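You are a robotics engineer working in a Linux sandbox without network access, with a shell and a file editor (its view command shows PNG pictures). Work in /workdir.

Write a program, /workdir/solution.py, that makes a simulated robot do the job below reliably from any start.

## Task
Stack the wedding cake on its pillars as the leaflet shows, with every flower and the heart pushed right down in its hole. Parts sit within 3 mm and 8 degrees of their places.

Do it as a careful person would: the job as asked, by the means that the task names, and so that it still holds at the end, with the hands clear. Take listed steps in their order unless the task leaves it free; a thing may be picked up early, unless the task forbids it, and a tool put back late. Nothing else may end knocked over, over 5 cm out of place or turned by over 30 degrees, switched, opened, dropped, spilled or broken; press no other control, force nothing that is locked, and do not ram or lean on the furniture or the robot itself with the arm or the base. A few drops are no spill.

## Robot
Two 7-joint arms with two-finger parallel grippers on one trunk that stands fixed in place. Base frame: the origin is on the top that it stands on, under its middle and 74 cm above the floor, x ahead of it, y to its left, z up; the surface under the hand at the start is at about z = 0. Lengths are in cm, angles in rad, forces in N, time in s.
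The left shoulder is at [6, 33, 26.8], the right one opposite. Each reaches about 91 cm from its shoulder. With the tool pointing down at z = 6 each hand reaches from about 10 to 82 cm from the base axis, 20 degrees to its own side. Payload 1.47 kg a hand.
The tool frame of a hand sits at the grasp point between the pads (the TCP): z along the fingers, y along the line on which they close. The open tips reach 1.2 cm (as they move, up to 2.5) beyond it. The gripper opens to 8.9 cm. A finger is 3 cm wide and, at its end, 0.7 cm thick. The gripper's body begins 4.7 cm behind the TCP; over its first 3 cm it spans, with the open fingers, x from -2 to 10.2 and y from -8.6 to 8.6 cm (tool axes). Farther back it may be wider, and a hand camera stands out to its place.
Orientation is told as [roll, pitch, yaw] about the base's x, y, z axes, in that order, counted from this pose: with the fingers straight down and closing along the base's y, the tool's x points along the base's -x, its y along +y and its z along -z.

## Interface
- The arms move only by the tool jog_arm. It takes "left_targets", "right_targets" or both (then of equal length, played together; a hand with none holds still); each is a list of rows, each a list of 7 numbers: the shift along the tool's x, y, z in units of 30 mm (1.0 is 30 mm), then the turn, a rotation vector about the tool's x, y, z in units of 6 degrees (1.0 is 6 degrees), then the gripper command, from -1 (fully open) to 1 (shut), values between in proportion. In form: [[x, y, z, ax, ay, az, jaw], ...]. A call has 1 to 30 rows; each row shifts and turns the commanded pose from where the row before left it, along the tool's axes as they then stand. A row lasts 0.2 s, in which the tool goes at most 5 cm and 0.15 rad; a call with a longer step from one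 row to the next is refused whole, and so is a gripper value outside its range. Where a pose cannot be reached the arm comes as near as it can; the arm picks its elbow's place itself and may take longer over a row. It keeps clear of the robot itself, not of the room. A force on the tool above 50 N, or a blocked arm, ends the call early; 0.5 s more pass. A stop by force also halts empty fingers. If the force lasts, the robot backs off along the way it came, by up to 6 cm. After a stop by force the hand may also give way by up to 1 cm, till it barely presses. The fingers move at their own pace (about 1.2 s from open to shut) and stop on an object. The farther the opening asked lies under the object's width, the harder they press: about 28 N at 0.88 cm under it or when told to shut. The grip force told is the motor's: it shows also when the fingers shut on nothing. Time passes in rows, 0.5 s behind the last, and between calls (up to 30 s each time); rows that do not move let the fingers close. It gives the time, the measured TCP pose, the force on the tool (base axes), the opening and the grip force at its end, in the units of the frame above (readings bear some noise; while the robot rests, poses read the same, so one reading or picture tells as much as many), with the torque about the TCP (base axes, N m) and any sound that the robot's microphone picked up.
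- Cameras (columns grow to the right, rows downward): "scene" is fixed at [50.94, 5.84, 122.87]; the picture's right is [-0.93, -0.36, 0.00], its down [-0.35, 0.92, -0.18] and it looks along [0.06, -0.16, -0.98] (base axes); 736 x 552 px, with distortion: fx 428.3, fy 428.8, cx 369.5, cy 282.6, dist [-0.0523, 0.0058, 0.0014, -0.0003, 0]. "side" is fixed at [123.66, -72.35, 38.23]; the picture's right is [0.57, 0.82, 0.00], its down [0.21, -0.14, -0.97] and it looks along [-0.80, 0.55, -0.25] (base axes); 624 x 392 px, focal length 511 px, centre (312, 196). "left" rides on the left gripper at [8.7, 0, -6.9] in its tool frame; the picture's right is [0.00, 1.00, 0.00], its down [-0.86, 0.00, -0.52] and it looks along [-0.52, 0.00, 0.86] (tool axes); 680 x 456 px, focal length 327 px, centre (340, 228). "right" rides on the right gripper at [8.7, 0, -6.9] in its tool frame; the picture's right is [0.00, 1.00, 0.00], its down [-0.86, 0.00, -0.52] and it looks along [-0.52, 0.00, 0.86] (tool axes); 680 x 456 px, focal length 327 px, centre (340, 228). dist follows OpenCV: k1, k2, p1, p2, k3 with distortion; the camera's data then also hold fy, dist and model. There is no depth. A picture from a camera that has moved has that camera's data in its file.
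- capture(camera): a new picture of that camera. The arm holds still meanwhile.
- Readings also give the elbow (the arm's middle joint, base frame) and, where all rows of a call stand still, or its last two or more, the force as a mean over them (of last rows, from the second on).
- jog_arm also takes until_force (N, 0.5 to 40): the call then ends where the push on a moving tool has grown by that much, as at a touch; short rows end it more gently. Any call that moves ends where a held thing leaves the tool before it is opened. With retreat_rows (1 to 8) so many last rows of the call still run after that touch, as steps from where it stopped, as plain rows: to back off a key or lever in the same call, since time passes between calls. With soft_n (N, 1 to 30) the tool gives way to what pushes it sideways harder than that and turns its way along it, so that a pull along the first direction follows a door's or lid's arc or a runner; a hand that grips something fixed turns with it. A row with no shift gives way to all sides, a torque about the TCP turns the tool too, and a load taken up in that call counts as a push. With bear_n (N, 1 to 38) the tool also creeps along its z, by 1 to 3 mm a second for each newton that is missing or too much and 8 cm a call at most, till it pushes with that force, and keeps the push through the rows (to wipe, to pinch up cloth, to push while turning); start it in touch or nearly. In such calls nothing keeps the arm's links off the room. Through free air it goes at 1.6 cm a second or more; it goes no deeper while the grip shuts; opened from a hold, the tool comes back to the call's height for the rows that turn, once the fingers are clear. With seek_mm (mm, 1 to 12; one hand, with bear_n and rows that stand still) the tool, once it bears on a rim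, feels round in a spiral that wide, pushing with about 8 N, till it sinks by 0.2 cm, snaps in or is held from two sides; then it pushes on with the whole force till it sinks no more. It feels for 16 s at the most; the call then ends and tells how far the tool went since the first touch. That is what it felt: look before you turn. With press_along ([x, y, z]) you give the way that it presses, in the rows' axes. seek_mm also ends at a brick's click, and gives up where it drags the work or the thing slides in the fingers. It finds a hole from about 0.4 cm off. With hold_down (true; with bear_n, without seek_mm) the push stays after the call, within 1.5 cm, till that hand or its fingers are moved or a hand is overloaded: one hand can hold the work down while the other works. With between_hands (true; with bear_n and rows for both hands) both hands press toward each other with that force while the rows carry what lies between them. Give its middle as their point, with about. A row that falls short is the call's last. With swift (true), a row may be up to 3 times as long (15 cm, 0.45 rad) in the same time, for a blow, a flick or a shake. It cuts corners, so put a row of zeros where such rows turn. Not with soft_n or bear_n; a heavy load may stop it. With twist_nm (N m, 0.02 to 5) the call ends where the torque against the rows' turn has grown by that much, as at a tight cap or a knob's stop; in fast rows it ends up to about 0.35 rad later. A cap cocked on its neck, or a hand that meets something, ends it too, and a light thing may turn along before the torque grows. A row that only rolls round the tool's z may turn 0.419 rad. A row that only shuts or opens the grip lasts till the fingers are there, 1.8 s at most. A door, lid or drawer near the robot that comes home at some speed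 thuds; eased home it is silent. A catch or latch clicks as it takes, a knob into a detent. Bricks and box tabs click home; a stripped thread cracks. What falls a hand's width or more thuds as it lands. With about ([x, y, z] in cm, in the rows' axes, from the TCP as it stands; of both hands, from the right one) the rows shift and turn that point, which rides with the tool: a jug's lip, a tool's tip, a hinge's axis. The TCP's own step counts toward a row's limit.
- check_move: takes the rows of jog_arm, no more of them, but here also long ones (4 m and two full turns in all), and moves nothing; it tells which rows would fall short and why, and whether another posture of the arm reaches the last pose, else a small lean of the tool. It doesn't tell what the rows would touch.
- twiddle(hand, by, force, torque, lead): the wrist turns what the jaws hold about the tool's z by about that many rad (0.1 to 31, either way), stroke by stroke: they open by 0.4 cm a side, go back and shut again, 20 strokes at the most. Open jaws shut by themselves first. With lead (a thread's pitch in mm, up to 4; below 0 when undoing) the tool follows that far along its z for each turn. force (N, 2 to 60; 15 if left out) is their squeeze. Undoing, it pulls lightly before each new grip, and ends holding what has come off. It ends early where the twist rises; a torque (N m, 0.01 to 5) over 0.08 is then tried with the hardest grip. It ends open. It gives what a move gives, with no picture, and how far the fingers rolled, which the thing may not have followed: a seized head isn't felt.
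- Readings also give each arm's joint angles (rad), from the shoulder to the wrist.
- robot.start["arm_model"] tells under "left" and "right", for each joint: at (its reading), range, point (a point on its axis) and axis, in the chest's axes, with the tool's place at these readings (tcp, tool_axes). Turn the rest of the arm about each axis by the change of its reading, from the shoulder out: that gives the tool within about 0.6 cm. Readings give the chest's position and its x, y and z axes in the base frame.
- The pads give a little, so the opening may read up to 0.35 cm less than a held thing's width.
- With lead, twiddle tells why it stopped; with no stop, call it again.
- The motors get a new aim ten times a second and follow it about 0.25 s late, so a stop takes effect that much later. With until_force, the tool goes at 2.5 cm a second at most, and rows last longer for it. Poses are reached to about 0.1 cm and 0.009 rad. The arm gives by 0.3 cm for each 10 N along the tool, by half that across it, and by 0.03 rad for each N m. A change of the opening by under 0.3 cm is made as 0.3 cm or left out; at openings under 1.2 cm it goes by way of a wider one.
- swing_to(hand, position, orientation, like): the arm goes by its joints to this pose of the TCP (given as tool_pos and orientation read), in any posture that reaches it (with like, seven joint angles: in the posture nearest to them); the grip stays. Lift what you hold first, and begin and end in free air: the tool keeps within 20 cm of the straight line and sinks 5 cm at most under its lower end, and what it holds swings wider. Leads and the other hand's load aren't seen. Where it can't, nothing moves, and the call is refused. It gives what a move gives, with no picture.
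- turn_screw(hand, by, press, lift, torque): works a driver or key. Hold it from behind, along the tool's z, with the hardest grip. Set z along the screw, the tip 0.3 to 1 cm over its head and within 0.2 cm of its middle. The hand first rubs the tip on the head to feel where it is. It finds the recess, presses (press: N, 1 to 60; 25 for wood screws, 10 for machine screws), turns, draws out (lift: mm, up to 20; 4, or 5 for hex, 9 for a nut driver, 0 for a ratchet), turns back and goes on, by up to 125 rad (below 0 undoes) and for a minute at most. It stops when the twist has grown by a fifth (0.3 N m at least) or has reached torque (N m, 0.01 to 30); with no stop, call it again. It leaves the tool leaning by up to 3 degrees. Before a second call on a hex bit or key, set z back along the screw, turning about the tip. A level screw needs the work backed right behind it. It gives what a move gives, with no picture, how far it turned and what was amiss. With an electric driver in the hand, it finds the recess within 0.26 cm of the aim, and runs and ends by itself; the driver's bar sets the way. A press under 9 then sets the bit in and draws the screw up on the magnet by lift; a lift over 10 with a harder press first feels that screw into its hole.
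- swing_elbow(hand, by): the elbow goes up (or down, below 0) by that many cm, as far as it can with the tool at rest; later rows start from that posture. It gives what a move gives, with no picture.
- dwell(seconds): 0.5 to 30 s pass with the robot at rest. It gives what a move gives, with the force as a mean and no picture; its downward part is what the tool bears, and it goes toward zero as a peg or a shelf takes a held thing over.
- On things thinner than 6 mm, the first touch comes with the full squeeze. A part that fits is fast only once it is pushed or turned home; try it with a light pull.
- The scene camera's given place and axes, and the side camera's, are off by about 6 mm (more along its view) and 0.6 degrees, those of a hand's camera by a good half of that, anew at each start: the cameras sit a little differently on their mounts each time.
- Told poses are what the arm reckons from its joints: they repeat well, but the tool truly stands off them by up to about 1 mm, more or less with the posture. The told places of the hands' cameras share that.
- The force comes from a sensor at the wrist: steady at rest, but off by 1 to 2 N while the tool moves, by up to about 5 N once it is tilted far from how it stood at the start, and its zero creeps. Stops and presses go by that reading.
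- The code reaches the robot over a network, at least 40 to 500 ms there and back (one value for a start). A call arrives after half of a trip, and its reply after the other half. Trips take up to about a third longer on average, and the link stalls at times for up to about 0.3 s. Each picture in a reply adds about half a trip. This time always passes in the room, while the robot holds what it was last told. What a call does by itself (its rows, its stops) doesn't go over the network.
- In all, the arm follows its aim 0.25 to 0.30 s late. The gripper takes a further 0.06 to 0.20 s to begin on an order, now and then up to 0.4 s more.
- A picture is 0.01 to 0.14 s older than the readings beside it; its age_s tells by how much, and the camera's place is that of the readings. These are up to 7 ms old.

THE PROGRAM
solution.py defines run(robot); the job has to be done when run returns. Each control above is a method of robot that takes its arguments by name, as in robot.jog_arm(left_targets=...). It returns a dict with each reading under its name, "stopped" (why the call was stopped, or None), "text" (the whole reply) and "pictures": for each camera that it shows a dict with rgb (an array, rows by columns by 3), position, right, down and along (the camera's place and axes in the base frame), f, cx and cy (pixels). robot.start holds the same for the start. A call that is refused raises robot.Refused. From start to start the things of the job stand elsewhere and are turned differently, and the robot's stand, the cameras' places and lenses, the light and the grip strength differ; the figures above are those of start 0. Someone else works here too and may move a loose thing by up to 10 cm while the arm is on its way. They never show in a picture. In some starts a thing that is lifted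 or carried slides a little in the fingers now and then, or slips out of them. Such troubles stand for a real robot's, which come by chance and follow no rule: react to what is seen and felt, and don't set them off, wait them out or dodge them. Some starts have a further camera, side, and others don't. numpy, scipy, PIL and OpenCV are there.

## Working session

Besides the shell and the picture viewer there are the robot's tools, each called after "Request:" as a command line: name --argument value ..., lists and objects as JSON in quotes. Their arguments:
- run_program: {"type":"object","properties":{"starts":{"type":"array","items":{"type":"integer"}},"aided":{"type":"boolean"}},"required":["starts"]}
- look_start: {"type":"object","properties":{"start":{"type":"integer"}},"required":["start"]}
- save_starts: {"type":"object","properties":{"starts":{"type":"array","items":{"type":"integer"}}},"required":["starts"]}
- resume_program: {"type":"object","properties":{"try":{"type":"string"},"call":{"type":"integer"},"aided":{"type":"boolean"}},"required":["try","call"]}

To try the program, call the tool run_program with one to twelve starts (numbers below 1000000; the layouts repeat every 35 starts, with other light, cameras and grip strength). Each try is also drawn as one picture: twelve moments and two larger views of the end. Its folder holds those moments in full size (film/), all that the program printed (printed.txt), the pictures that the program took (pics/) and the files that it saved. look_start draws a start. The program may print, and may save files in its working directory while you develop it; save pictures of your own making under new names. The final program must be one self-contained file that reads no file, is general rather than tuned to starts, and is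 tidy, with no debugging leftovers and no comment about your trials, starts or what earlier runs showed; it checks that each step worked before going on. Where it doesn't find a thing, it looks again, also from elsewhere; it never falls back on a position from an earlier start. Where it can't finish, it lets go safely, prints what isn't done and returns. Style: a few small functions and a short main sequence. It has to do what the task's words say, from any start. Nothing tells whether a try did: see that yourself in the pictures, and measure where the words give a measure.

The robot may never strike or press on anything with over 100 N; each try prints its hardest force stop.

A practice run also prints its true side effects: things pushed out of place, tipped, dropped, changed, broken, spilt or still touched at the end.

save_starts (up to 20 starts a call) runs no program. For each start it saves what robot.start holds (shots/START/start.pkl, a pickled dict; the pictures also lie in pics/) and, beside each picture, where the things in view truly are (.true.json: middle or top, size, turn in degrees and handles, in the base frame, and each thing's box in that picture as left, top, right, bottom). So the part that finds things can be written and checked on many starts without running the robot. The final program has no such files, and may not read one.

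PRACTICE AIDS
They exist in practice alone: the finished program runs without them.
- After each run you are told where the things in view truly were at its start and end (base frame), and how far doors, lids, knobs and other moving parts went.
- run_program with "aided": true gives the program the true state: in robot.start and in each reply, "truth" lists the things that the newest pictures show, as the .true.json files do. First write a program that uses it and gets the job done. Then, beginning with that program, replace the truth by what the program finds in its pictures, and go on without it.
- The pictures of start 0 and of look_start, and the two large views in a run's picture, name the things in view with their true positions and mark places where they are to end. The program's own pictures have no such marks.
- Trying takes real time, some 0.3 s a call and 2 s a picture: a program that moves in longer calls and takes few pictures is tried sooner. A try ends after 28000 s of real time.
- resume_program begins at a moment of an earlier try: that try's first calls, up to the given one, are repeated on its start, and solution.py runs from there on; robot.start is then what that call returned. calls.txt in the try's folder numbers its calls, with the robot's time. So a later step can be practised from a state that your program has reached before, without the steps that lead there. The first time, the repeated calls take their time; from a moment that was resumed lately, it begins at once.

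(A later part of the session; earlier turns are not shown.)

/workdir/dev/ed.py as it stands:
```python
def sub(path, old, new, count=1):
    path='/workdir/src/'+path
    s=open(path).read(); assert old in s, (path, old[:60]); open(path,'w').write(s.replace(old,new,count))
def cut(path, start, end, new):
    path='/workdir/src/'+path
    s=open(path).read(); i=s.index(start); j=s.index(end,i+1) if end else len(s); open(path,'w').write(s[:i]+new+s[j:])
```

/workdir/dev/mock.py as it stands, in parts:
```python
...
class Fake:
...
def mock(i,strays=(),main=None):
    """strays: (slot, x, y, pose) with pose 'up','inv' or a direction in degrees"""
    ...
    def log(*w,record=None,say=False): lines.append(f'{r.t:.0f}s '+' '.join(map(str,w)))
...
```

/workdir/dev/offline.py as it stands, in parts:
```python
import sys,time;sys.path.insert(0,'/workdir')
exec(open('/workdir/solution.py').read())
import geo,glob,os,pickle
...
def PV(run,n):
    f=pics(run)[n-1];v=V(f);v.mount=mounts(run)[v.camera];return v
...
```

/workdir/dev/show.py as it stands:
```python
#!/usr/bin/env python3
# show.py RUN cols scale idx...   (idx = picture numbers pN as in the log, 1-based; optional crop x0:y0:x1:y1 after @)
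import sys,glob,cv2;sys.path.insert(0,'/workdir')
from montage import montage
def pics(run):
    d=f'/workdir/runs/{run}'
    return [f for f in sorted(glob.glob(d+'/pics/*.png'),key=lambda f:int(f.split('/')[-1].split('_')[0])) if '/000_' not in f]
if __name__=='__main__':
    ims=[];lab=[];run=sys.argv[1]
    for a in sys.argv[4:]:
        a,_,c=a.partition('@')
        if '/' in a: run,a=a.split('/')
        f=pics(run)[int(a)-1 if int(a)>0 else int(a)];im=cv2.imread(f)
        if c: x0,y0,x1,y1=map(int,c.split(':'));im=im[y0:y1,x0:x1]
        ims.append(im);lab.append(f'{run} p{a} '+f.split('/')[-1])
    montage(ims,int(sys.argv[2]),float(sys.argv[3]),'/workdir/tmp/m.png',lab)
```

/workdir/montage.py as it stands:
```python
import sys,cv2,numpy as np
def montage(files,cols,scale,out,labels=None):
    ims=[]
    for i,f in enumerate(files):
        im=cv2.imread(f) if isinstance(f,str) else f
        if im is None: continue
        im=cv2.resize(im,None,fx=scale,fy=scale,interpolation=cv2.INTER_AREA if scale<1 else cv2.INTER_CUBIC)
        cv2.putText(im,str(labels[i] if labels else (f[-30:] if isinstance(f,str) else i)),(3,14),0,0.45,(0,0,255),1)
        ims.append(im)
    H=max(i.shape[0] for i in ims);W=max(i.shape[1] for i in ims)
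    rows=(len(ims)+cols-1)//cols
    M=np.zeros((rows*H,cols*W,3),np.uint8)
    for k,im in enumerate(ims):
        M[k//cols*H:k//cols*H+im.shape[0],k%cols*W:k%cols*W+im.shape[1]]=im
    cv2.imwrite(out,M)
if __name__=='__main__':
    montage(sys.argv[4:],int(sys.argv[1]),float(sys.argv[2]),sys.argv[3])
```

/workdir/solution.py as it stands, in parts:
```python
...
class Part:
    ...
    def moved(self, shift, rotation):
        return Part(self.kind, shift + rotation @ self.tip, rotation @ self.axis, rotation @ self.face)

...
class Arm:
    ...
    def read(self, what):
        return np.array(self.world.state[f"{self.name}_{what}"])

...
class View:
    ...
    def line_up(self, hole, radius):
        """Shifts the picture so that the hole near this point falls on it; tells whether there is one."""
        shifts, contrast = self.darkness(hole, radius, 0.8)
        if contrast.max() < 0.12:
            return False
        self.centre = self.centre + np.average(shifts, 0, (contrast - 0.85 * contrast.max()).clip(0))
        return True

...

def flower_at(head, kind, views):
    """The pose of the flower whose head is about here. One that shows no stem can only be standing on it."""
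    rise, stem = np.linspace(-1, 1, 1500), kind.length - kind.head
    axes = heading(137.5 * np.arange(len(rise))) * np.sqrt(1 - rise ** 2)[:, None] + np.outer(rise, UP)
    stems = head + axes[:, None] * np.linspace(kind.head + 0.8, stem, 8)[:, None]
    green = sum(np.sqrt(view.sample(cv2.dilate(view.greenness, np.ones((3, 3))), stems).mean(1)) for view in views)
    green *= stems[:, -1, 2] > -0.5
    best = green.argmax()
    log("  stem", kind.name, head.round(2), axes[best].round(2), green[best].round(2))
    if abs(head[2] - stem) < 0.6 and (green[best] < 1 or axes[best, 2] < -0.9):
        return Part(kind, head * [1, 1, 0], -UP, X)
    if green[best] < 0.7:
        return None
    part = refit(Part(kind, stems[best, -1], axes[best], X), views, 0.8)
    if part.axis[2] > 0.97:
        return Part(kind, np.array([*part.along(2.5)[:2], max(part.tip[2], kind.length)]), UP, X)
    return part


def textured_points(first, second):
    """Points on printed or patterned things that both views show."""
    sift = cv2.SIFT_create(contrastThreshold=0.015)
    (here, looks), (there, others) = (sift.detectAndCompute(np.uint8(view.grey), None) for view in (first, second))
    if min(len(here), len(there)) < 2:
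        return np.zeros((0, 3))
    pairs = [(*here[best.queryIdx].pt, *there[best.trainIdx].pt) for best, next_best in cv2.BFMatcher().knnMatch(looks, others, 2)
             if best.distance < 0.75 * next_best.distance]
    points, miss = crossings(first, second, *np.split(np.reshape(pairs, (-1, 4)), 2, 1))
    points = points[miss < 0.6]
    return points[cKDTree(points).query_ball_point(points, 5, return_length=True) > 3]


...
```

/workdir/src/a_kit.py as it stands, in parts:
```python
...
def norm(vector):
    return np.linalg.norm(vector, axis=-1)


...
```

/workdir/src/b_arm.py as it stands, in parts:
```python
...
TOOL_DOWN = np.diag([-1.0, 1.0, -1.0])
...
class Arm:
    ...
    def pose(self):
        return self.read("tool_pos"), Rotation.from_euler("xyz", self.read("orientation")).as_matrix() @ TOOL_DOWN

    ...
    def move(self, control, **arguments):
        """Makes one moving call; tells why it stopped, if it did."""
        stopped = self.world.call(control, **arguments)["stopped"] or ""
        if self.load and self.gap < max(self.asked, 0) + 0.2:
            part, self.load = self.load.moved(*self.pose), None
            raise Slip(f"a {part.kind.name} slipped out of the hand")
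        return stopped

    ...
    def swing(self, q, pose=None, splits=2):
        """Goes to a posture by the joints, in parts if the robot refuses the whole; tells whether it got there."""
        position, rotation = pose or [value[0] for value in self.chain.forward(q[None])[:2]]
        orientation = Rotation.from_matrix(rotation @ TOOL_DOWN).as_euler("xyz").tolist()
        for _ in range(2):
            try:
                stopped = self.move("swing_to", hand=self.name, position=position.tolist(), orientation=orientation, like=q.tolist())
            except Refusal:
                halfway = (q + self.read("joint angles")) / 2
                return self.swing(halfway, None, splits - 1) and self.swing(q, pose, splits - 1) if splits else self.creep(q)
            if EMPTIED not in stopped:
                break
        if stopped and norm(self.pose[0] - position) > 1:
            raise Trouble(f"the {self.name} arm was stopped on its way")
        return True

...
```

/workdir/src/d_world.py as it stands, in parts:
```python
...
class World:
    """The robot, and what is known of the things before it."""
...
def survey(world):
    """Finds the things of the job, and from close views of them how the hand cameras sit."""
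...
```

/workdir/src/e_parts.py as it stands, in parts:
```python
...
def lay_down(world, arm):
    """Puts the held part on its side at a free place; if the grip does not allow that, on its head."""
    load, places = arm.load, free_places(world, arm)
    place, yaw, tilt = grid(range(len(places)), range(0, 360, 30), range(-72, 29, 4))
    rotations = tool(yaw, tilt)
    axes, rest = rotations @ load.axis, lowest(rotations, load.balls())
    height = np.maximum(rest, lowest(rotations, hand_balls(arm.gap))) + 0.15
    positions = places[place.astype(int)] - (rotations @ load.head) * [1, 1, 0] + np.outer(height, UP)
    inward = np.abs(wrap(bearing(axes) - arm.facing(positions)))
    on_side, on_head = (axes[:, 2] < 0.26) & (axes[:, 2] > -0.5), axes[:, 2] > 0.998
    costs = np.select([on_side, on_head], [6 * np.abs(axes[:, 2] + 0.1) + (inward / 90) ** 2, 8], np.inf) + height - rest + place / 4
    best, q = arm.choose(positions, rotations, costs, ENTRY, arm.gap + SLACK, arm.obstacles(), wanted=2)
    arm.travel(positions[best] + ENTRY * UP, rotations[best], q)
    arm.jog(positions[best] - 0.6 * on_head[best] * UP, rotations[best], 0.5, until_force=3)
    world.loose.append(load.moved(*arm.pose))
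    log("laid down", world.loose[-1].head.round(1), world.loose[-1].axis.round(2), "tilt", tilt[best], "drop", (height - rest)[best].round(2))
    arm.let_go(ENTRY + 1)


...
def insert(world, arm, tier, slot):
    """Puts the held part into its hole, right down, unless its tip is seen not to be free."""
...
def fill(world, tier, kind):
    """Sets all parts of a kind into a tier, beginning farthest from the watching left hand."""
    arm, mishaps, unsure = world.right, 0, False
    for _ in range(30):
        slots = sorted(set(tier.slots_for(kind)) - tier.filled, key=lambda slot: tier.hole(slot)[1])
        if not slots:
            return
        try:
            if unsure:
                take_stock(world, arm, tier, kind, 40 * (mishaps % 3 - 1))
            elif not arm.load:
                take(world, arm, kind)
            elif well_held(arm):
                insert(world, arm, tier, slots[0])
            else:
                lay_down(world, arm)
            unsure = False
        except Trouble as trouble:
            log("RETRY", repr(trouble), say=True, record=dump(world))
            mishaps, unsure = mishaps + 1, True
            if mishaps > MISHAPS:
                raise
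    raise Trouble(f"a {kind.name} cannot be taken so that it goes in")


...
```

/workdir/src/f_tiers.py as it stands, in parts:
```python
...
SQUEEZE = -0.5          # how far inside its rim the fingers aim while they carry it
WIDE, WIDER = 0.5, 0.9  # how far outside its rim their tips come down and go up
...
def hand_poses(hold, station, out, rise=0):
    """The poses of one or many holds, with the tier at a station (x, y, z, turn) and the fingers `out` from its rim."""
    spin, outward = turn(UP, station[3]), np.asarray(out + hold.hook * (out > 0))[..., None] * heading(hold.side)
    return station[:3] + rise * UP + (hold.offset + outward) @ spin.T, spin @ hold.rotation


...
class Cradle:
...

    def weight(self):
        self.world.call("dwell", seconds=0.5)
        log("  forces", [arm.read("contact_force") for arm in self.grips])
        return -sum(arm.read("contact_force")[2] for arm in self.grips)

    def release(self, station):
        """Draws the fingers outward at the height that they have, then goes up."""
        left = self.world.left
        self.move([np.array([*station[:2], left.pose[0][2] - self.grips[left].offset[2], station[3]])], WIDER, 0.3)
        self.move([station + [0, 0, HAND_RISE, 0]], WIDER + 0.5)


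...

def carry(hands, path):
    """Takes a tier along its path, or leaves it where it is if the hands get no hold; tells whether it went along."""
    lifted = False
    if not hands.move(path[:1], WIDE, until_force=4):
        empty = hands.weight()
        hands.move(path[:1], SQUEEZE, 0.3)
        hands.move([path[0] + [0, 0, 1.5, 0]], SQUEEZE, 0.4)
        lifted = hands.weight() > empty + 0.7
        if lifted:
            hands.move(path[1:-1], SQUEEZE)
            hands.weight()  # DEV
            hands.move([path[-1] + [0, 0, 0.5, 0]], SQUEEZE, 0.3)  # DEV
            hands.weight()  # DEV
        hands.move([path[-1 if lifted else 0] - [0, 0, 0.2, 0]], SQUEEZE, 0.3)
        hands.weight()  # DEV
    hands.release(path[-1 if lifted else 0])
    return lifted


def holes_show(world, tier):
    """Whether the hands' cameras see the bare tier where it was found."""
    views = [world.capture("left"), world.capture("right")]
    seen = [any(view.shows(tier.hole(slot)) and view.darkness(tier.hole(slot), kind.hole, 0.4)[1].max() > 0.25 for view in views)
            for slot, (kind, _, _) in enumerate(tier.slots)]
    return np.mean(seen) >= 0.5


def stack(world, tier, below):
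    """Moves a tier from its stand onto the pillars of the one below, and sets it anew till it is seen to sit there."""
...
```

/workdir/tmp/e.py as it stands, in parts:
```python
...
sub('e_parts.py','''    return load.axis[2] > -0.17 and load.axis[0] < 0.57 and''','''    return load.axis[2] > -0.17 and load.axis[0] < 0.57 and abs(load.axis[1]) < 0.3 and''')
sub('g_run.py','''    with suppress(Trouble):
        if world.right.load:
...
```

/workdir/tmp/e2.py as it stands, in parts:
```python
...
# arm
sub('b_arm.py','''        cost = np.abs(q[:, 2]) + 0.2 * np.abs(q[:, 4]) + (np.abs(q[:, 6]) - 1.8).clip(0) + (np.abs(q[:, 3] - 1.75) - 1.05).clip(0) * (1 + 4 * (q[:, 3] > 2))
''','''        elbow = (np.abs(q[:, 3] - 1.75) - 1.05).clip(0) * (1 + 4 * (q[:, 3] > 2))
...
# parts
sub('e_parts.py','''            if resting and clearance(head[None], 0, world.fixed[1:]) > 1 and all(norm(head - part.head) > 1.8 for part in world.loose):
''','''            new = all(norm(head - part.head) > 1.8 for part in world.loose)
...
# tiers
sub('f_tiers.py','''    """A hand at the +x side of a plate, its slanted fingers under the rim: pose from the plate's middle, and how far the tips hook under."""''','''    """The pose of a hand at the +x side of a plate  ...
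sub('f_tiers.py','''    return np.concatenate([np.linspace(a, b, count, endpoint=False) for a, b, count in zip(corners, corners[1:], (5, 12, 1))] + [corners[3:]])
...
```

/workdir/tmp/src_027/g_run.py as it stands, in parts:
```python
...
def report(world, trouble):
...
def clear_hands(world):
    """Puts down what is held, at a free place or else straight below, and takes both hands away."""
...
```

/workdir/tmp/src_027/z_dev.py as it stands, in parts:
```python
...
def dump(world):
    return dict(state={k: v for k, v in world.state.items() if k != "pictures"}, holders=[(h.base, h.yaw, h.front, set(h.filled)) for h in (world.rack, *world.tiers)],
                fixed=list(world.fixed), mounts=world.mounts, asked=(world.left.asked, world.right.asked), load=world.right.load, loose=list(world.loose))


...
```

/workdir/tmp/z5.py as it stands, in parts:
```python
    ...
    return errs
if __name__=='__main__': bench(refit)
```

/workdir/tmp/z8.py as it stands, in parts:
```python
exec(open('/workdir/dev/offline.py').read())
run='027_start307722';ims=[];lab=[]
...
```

```bash
cd /workdir && cat > tmp/eq.py <<'E'
import sys,numpy as np
def ns(path):
    g={'__name__':'x'};exec(open('/workdir/dev/offline.py').read().replace('/workdir/solution.py',path),g);return g
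import types
def results(path):
    m=types.ModuleType('mm');sys.modules['mm']=m;g=m.__dict__;exec(open('/workdir/dev/offline.py').read().replace('/workdir/solution.py',path),g);g['log']=lambda *a,**k:None
    out=[]
    for run in ('026_start408782','027_start674840'):
        rs=g['recs'](run);PV=lambda n:g['PV'](run,n)
        rack,tiers=g['new_kit']();vs=[PV(1),PV(2)]
        for h,l in zip((rack,*tiers),(0,0,4,4)): out.append(np.r_[g['locate'](h,vs,l),h.base,h.yaw])
        out.append(g['textured_points'](PV(3),PV(4)).ravel())
        for n,w,r in rs:
            if w[0]=='sight':
                vs=[PV(n-1),PV(n)];P,R=r['pose'];p=g['mkpart'](r['load']).moved(P,R)
                [v.line_up(r['hole'],p.kind.hole) for v in vs];f=g['refit'](p,vs,1.5);out.append(np.r_[f.tip,f.axis])
            if w[0]=='examine' and r['part']:
                vs=[PV(n-2),PV(n-1),PV(n)];p=g['mkpart'](r['part']);hs=g['heads'](vs[0],vs[1],p.kind);out.append(hs.ravel())
                f=g['flower_at'](p.head,p.kind,vs);out.append(np.r_[f.tip,f.axis])
                out+=[np.nan_to_num(x.ravel(),posinf=99) for x in g['grasps'](p)]
        for k in (g['LONG'],g['HEART']):
            for a in (g['X'],-g['UP'],g['UP']): out+=[np.nan_to_num(x.ravel(),posinf=99) for x in g['grasps'](g['Part'](k,np.array([50,0,5.]),a,g['Y']))]
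    return out
a,b=results('/workdir/tmp/old_solution.py'),results('/workdir/solution.py')
print(len(a),len(b),[(i,x.shape,y.shape) if x.shape!=y.shape else (i,float(np.abs(x-y).max())) for i,(x,y) in enumerate(zip(a,b)) if x.shape!=y.shape or x.size and np.abs(x-y).max()>1e-4])
E
python3 tmp/eq.py
```

```text
135 135 []
```

```bash
cd /workdir && grep -H "cradle stopped" runs/0*/log.txt | sed 's/runs.//; s/.log.txt//' | cut -c1-220; grep -h "placed" runs/02[1367]*/log.txt | sed 's/^\[[^]]*\]//' | awk '{printf "%s;", $0}' | sed 's/  placed True//g; s/  */ /g' | cut -c1-1500
```

```text
019_start50:[148|p39|275s|25m]   cradle stopped stopped in row 7 (right hand): the arm was blocked (upper arm on something outside); the commanded pose is now the measured one [array([ 0.2, -0.1,  1.3]), array([-0.3,  0.
021_start196:[143|p39|248s|19m]   cradle stopped stopped in row 7 (left hand): the force on the tool changed by as much as was asked; the commanded pose now lies on the row's line, as far along as the tool got [array([-0
 [ 0.01 -0. 0. ] -0.2; [-0.03 -0.09 0. ] 1.1; [-0.08 -0.02 0. ] 0.0; [-0.01 -0.11 0. ] -0.1; [-0.08 -0.02 0. ] -0.1; [-0.02 0.01 0. ] 0.5; placed False [-18.78 16.69 -10.35] 0.1; [-0.07 0.03 0. ] -0.1; [-0.03 0.03 0. ] 0.7; [-0.03 -0.01 0. ] -0.1; [ 0. -0.05 0. ] 0.6; [-0.07 0.06 0. ] -0.1; [-0. 0.09 0. ] -0.3; [-0.02 -0.11 0. ] 0.1; [-0.05 -0.04 0. ] -0.4; [ 0. -0.09 0. ] 0.1; [-0.06 -0.02 0. ] 0.3; [-0.09 -0.05 0. ] -0.2; [ 0.01 -0.02 0. ] -1.0; [0.01 0.06 0. ] 0.2; [0.03 0. 0. ] 0.3; [-0.04 0.03 0. ] -0.6; [-0.01 0.06 0. ] -0.1; [-0.03 -0.04 0. ] -0.2; [-0.09 -0.1 0. ] -0.0; [-0.11 -0.04 0. ] -0.5; [-0.05 -0.03 0. ] -0.1; [-0.12 -0.05 0. ] -0.2; [-0.06 -0.03 0. ] -0.5; [-0.01 -0. 0. ] -0.1; [0. 0.05 0. ] -0.6; [-0.05 0.03 0. ] -0.2; [-0.08 -0.01 0. ]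 0.5; [-0.05 0.03 0. ] -0.0; [ 0.01 -0.05 0. ] 0.8; [-0.03 0.04 0. ] -0.1; [ 0.06 -0.01 0. ] 0.7; [-0.01 0.01 0. ] 0.5; [0.01 0.07 0. ] 0.1; [-0.04 -0.13 0. ] 0.1; [-0.08 -0.03 0. ] -0.7; [-0.05 -0.08 0. ] -0.2; [0.04 0.05 0. ] -0.3; [-0.1 0.02 0. ] -0.0; [-0.02 0.04 0. ] -0.0; [0.02 0. 0. ] 0.1; [0.11 0.09 0. ] -0.7; [-0.12 -0.06 0. ] 0.1; [-0.01 0.04 0. ] -0.7; [-0.09 -0.01 0. ] -0.1; [-0.06 -0.02 0. ] -0.7; [ 0.12 -0.05 0. ] -0.5; [-0.01 -0.02 0. ] -0.2; [0.07 0.13 0. ] 0.2; [-0.02 0.03 0. ] -0.4; [-0.1 -0.02 0. ] -0.2; [-0.01 0.01 0. ] 0.5;
```

```bash
cd /workdir && cat > tmp/e1.py <<'E'
import sys;sys.path.insert(0,'dev')
from ed import sub,cut
cut('f_tiers.py','def carry(','def holes_show','''def carry(hands, path):
    """Takes a tier along its path and tells whether it did; it ends where it was if the hands get no hold or are stopped."""
    carried = False
    if not hands.move(path[:1], WIDE, until_force=4):
        empty = hands.weight()
        hands.move(path[:1], SQUEEZE, 0.3)
        hands.move([path[0] + [0, 0, 1.5, 0]], SQUEEZE, 0.4)
        carried = hands.weight() > empty + 0.7 and not hands.move(path[1:-1], SQUEEZE)
        if not carried:
            hands.retrace(path)
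        hands.move([path[-1 if carried else 0] - [0, 0, 0.2, 0]], SQUEEZE, 0.3)
    hands.release(path[-1 if carried else 0])
    return carried


''')
sub('f_tiers.py','''    def weight(self):''','''    def retrace(self, path):
        """Goes back along a path, from wherever the hands are on it to above its beginning."""
        left = self.world.left
        reached = np.argmin([norm(hand_poses(self.grips[left], station, 0)[0] - left.pose[0]) for station in path])
        self.move(path[reached:0:-1], SQUEEZE)

    def weight(self):''')
sub('g_run.py','''    except Trouble as trouble:
        log("TROUBLE", str(trouble), record=dump(world))
        report(world, trouble)
    finally:
        clear_hands(world)
''','''    except Exception as trouble:    # whatever it is, the hands must end clear
        log("TROUBLE", __import__("traceback").format_exc()[-900:], record=dump(world))
        report(world, trouble)
    clear_hands(world)
''')
sub('b_arm.py','''                stopped = self.move("swing_to", hand=self.name, position=position.tolist(), orientation=orientation, like=q.tolist())''','''                stopped = self.move("swing_to", hand=self.name, position=position.tolist(), orientation=angles, like=q.tolist())''')
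sub('b_arm.py','        orientation = Rotation.from_matrix(rotation @ TOOL_DOWN)','        angles = Rotation.from_matrix(rotation @ TOOL_DOWN)')
sub('e_parts.py','''    costs = np.select([on_side, on_head], [6 * np.abs(axes[:, 2] + 0.1) + (inward / 90) ** 2, 8], np.inf) + height - rest + place / 4
''','''    costs = np.select([on_side, on_head], [6 * np.abs(axes[:, 2] + 0.1) + (inward / 90) ** 2, 8], np.inf)
    costs += height - rest + place / 4
''')
E
python3 tmp/e1.py && ./build.sh && cat > tmp/q7.py <<'E'
import sys
src=open('/workdir/dev/mock.py').read().split("if __name__")[0]
exec(src)
real=Fake.jog_arm;state={'n':0}
def jog(s,left_targets=None,right_targets=None,**g):
    if left_targets and right_targets and len(left_targets)==30 and state['n']==0:
        state['n']=1;r=real(s,left_targets[:22],right_targets[:22],**g);r['stopped']='blocked';return r
    r=real(s,left_targets,right_targets,**g)
    if left_targets and right_targets: print(len(left_targets),s.pose('left')[0].round(1),round(norm(s.pose('left')[0]-s.pose('right')[0]),2))
    return r
Fake.jog_arm=jog
def only_stack(r):
    w=World(r);b,m,t=w.tiers;survey(w);b.filled=set(range(6));stack(w,m,b)
lines,r,t=mock(15,main=only_stack);print('\n'.join(l[:150] for l in lines))
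E
python3 tmp/q7.py
```

```text
7 [28.7 16.8  4.1] 22.87
6 [27.7 15.8  4.1] 19.94
4 [27.7 15.8  5.6] 19.94
21 [27.7 15.8  7.1] 19.94
11 [27.7 15.8  3.9] 19.94
7 [29.  17.1  3.9] 23.66
7 [29.3 17.4 13.1] 24.65
7 [28.7 16.8  4.1] 22.87
6 [27.7 15.8  4.1] 19.94
4 [27.7 15.8  5.6] 19.94
30 [45.4  2.  19.2] 19.94
8 [53.9 -5.2 19.2] 19.94
17 [53.9 -5.2 14.3] 19.94
7 [55.5 -4.7 14.3] 23.66
7 [56.  -4.6 23.5] 24.65
47s survey [(65.05, -28.28, 135), (44.1, -7.8, 102.0), (20.6, 8.7, 12.0), (24.2, 28.7, 12.0)] set()
66s carry middle tier [20.6  8.7  4. ] spin -30.0 [(45.0, 2.4, [-16.0, 0.0], 0.31, 6.2), (240.0, 2.3, [-16.0, 12.0], 0.64, 9.8)]
66s   check every row is in reach
82s   cradle stopped blocked [array([-17.15,  14.18,   0.  ]), array([-13.41,   8.35,   0.  ])]
82s    [array([0, 0, 0]), array([0, 0, 0])]
106s   placed False [-23.5   16.5  -10.35] 30.0
132s carry middle tier [20.6  8.7  4. ] spin -30.0 [(45.0, 2.4, [-16.0, 0.0], 0.31, 6.2), (240.0, 2.3, [-16.0, 12.0], 0.64, 9.8)]
132s   check every row is in reach
174s   placed True [0. 0. 0.] 0.0
```

```bash
cd /workdir && python3 dev/release.py && python3 -m py_compile solution.py && cp solution.py tmp/release_028.py && tail -95 solution.py && grep -n "#" solution.py | grep -v "^[0-9]*:# ---" | cut -c1-150 && python3 -c "
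import random
random.seed(5)
print([random.randrange(1000,28000)*35+L for L in (4,13,22,26,30,31,20,11,7,32,27,3)])"
```

```text
long pick 23
unused def run
long route 24
1580 lines; over 130: 0 over 140: 0 max 130 | log False []
    goal = np.array([*below.base[:2], below.part(len(below.slots) - 1).along(0)[2]])
    for arm in (world.left, world.right):
        arm.fingers(CRADLE_GAP)
    for path, grips in islice(plan_carry(world, tier, goal, below.yaw), skip, 6):
        for order in (1, -1):
            with suppress(Trouble):
                for arm, hold in list(grips.items())[::order]:
                    arm.travel(*hand_poses(hold, path[0], WIDE, HAND_RISE), hold.postures[0])
                hands = Cradle(world, grips)
                if hands.in_reach(path):
                    return path, hands
                break
            clear_hands(world)
    raise Trouble(f"there is no way to hold the {tier.name}")


def carry(hands, path):
    """Takes a tier along its path and tells whether it did; it ends where it was if the hands get no hold or are stopped."""
    carried = False
    if not hands.move(path[:1], WIDE, until_force=4):
        empty = hands.weight()
        hands.move(path[:1], SQUEEZE, 0.3)
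        hands.move([path[0] + [0, 0, 1.5, 0]], SQUEEZE, 0.4)
        carried = hands.weight() > empty + 0.7 and not hands.move(path[1:-1], SQUEEZE)
        if not carried:
            hands.retrace(path)
        hands.move([path[-1 if carried else 0] - [0, 0, 0.2, 0]], SQUEEZE, 0.3)
    hands.release(path[-1 if carried else 0])
    return carried


def holes_show(world, tier):
    """Whether the hands' cameras see the bare tier where it was found."""
    views = [world.capture("left"), world.capture("right")]
    seen = [any(view.shows(tier.hole(slot)) and view.darkness(tier.hole(slot), kind.hole, 0.4)[1].max() > 0.25 for view in views)
            for slot, (kind, _, _) in enumerate(tier.slots)]
    return np.mean(seen) >= 0.5


def stack(world, tier, below):
    """Moves a tier from its stand onto the pillars of the one below, and sets it anew till it is seen to sit there."""
    for attempt in range(4):
        path, hands = reach_for(world, tier, below, attempt // 2)
        moved = (attempt > 0 or holes_show(world, tier)) and carry(hands, path)
        if moved:
            tier.base, tier.yaw = path[-1, :3], tier.yaw + path[-1, 3]
        world.right.park()
        remeasure(world, tier, world.left)
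        tier.seated = norm(tier.base - path[-1, :3]) < 0.3 and abs(wrap(tier.yaw - below.yaw, 120)) < 3.5
        if tier.seated:
            return
        if tier.base[2] == STAND_TOP:
            remeasure(world, below, world.right)
    raise Trouble(f"the {tier.name} cannot be set on its pillars")


# ---------------------------------------------------------------- the job

def report(world, trouble):
    print(f"Stopped: {trouble}.")
    for tier in world.tiers:
        lacking = [kind.name for slot, (kind, _, _) in enumerate(tier.slots) if slot not in tier.filled]
        if tier is not world.tiers[0] and not tier.seated:
            print(f"Not done: the {tier.name} is not on its pillars.")
        if lacking:
            print(f"Not done: the {tier.name} lacks {', '.join(lacking)}.")


def clear_hands(world):
    """Puts down what is held, at a free place or else straight below, and takes both hands away."""
    with suppress(Trouble):
        if world.right.load:
            lay_down(world, world.right)
    with suppress(Trouble):
        if world.right.load:
            world.right.jog(world.right.pose[0] * [1, 1, 0], step=1, until_force=3)
            world.right.let_go(ENTRY)
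    for arm in (world.right, world.left):
        with suppress(Trouble):
            arm.park()


def run(robot):
    world = World(robot)
    bottom, middle, top = world.tiers
    try:
        survey(world)
        decorate(world, bottom)
        stack(world, middle, bottom)
        decorate(world, middle)
        stack(world, top, middle)
        decorate(world, top)
    except Exception as trouble:    # whatever it is, the hands must end clear
        report(world, trouble)
    clear_hands(world)
42:    width: float    # where it is gripped
43:    head: float     # from its top to the middle of its head or cap
44:    bite: float     # how far the finger tips reach past that middle
45:    shank: float    # radius of its stem or shaft
46:    tip: float      # radius of the tapered end
47:    hole: float     # radius of its hole
48:    sink: float     # how deep it goes into a tier
49:    racked: float   # height of its tip in the rack
110:    slots: list         # kind, x, y in its own frame
111:    height: float       # from its underside to its top
113:    plate: float = 0.0  # radius of its plate
116:    front: float = 0.0  # the heart's direction in its own frame
118:    seated: bool = False    # seen to sit on its pillars
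147:    axis: np.ndarray            # from its top to its tip
148:    face: np.ndarray = None     # across the heart's faces
191:SLACK = 1.2                 # how much wider than a part the fingers open
192:APART = 3.5                 # the robot keeps its arms about this far from each other
193:EMPTIED = "left the tool"   # a stop that may also come after letting go
261:        self.high[0] = 1.7      # the shoulder stays off the table's back panel
262:        self.low[3] = 0.3       # the elbow stays a little bent
496:SOCKET = 0.5    # radius of the socket in a pillar's cap
993:ENTRY = 4.5     # how far above a part the hand starts down
994:MISHAPS = 4     # how many are borne for each kind of part
1344:HAND_RISE = 9           # how far above the plate the hands begin and end
1345:SQUEEZE = -0.5          # how far inside its rim the fingers aim while they carry it
1346:WIDE, WIDER = 0.5, 0.9  # how far outside its rim their tips come down and go up
1347:OVERPASS = 4.7          # how far above the pillars a tier is carried, so that the fingers under it clear them
1577:    except Exception as trouble:    # whatever it is, the hands must end clear
[749389, 327963, 885732, 446206, 946990, 826871, 883560, 782786, 642887, 68282, 569022, 924913]
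```

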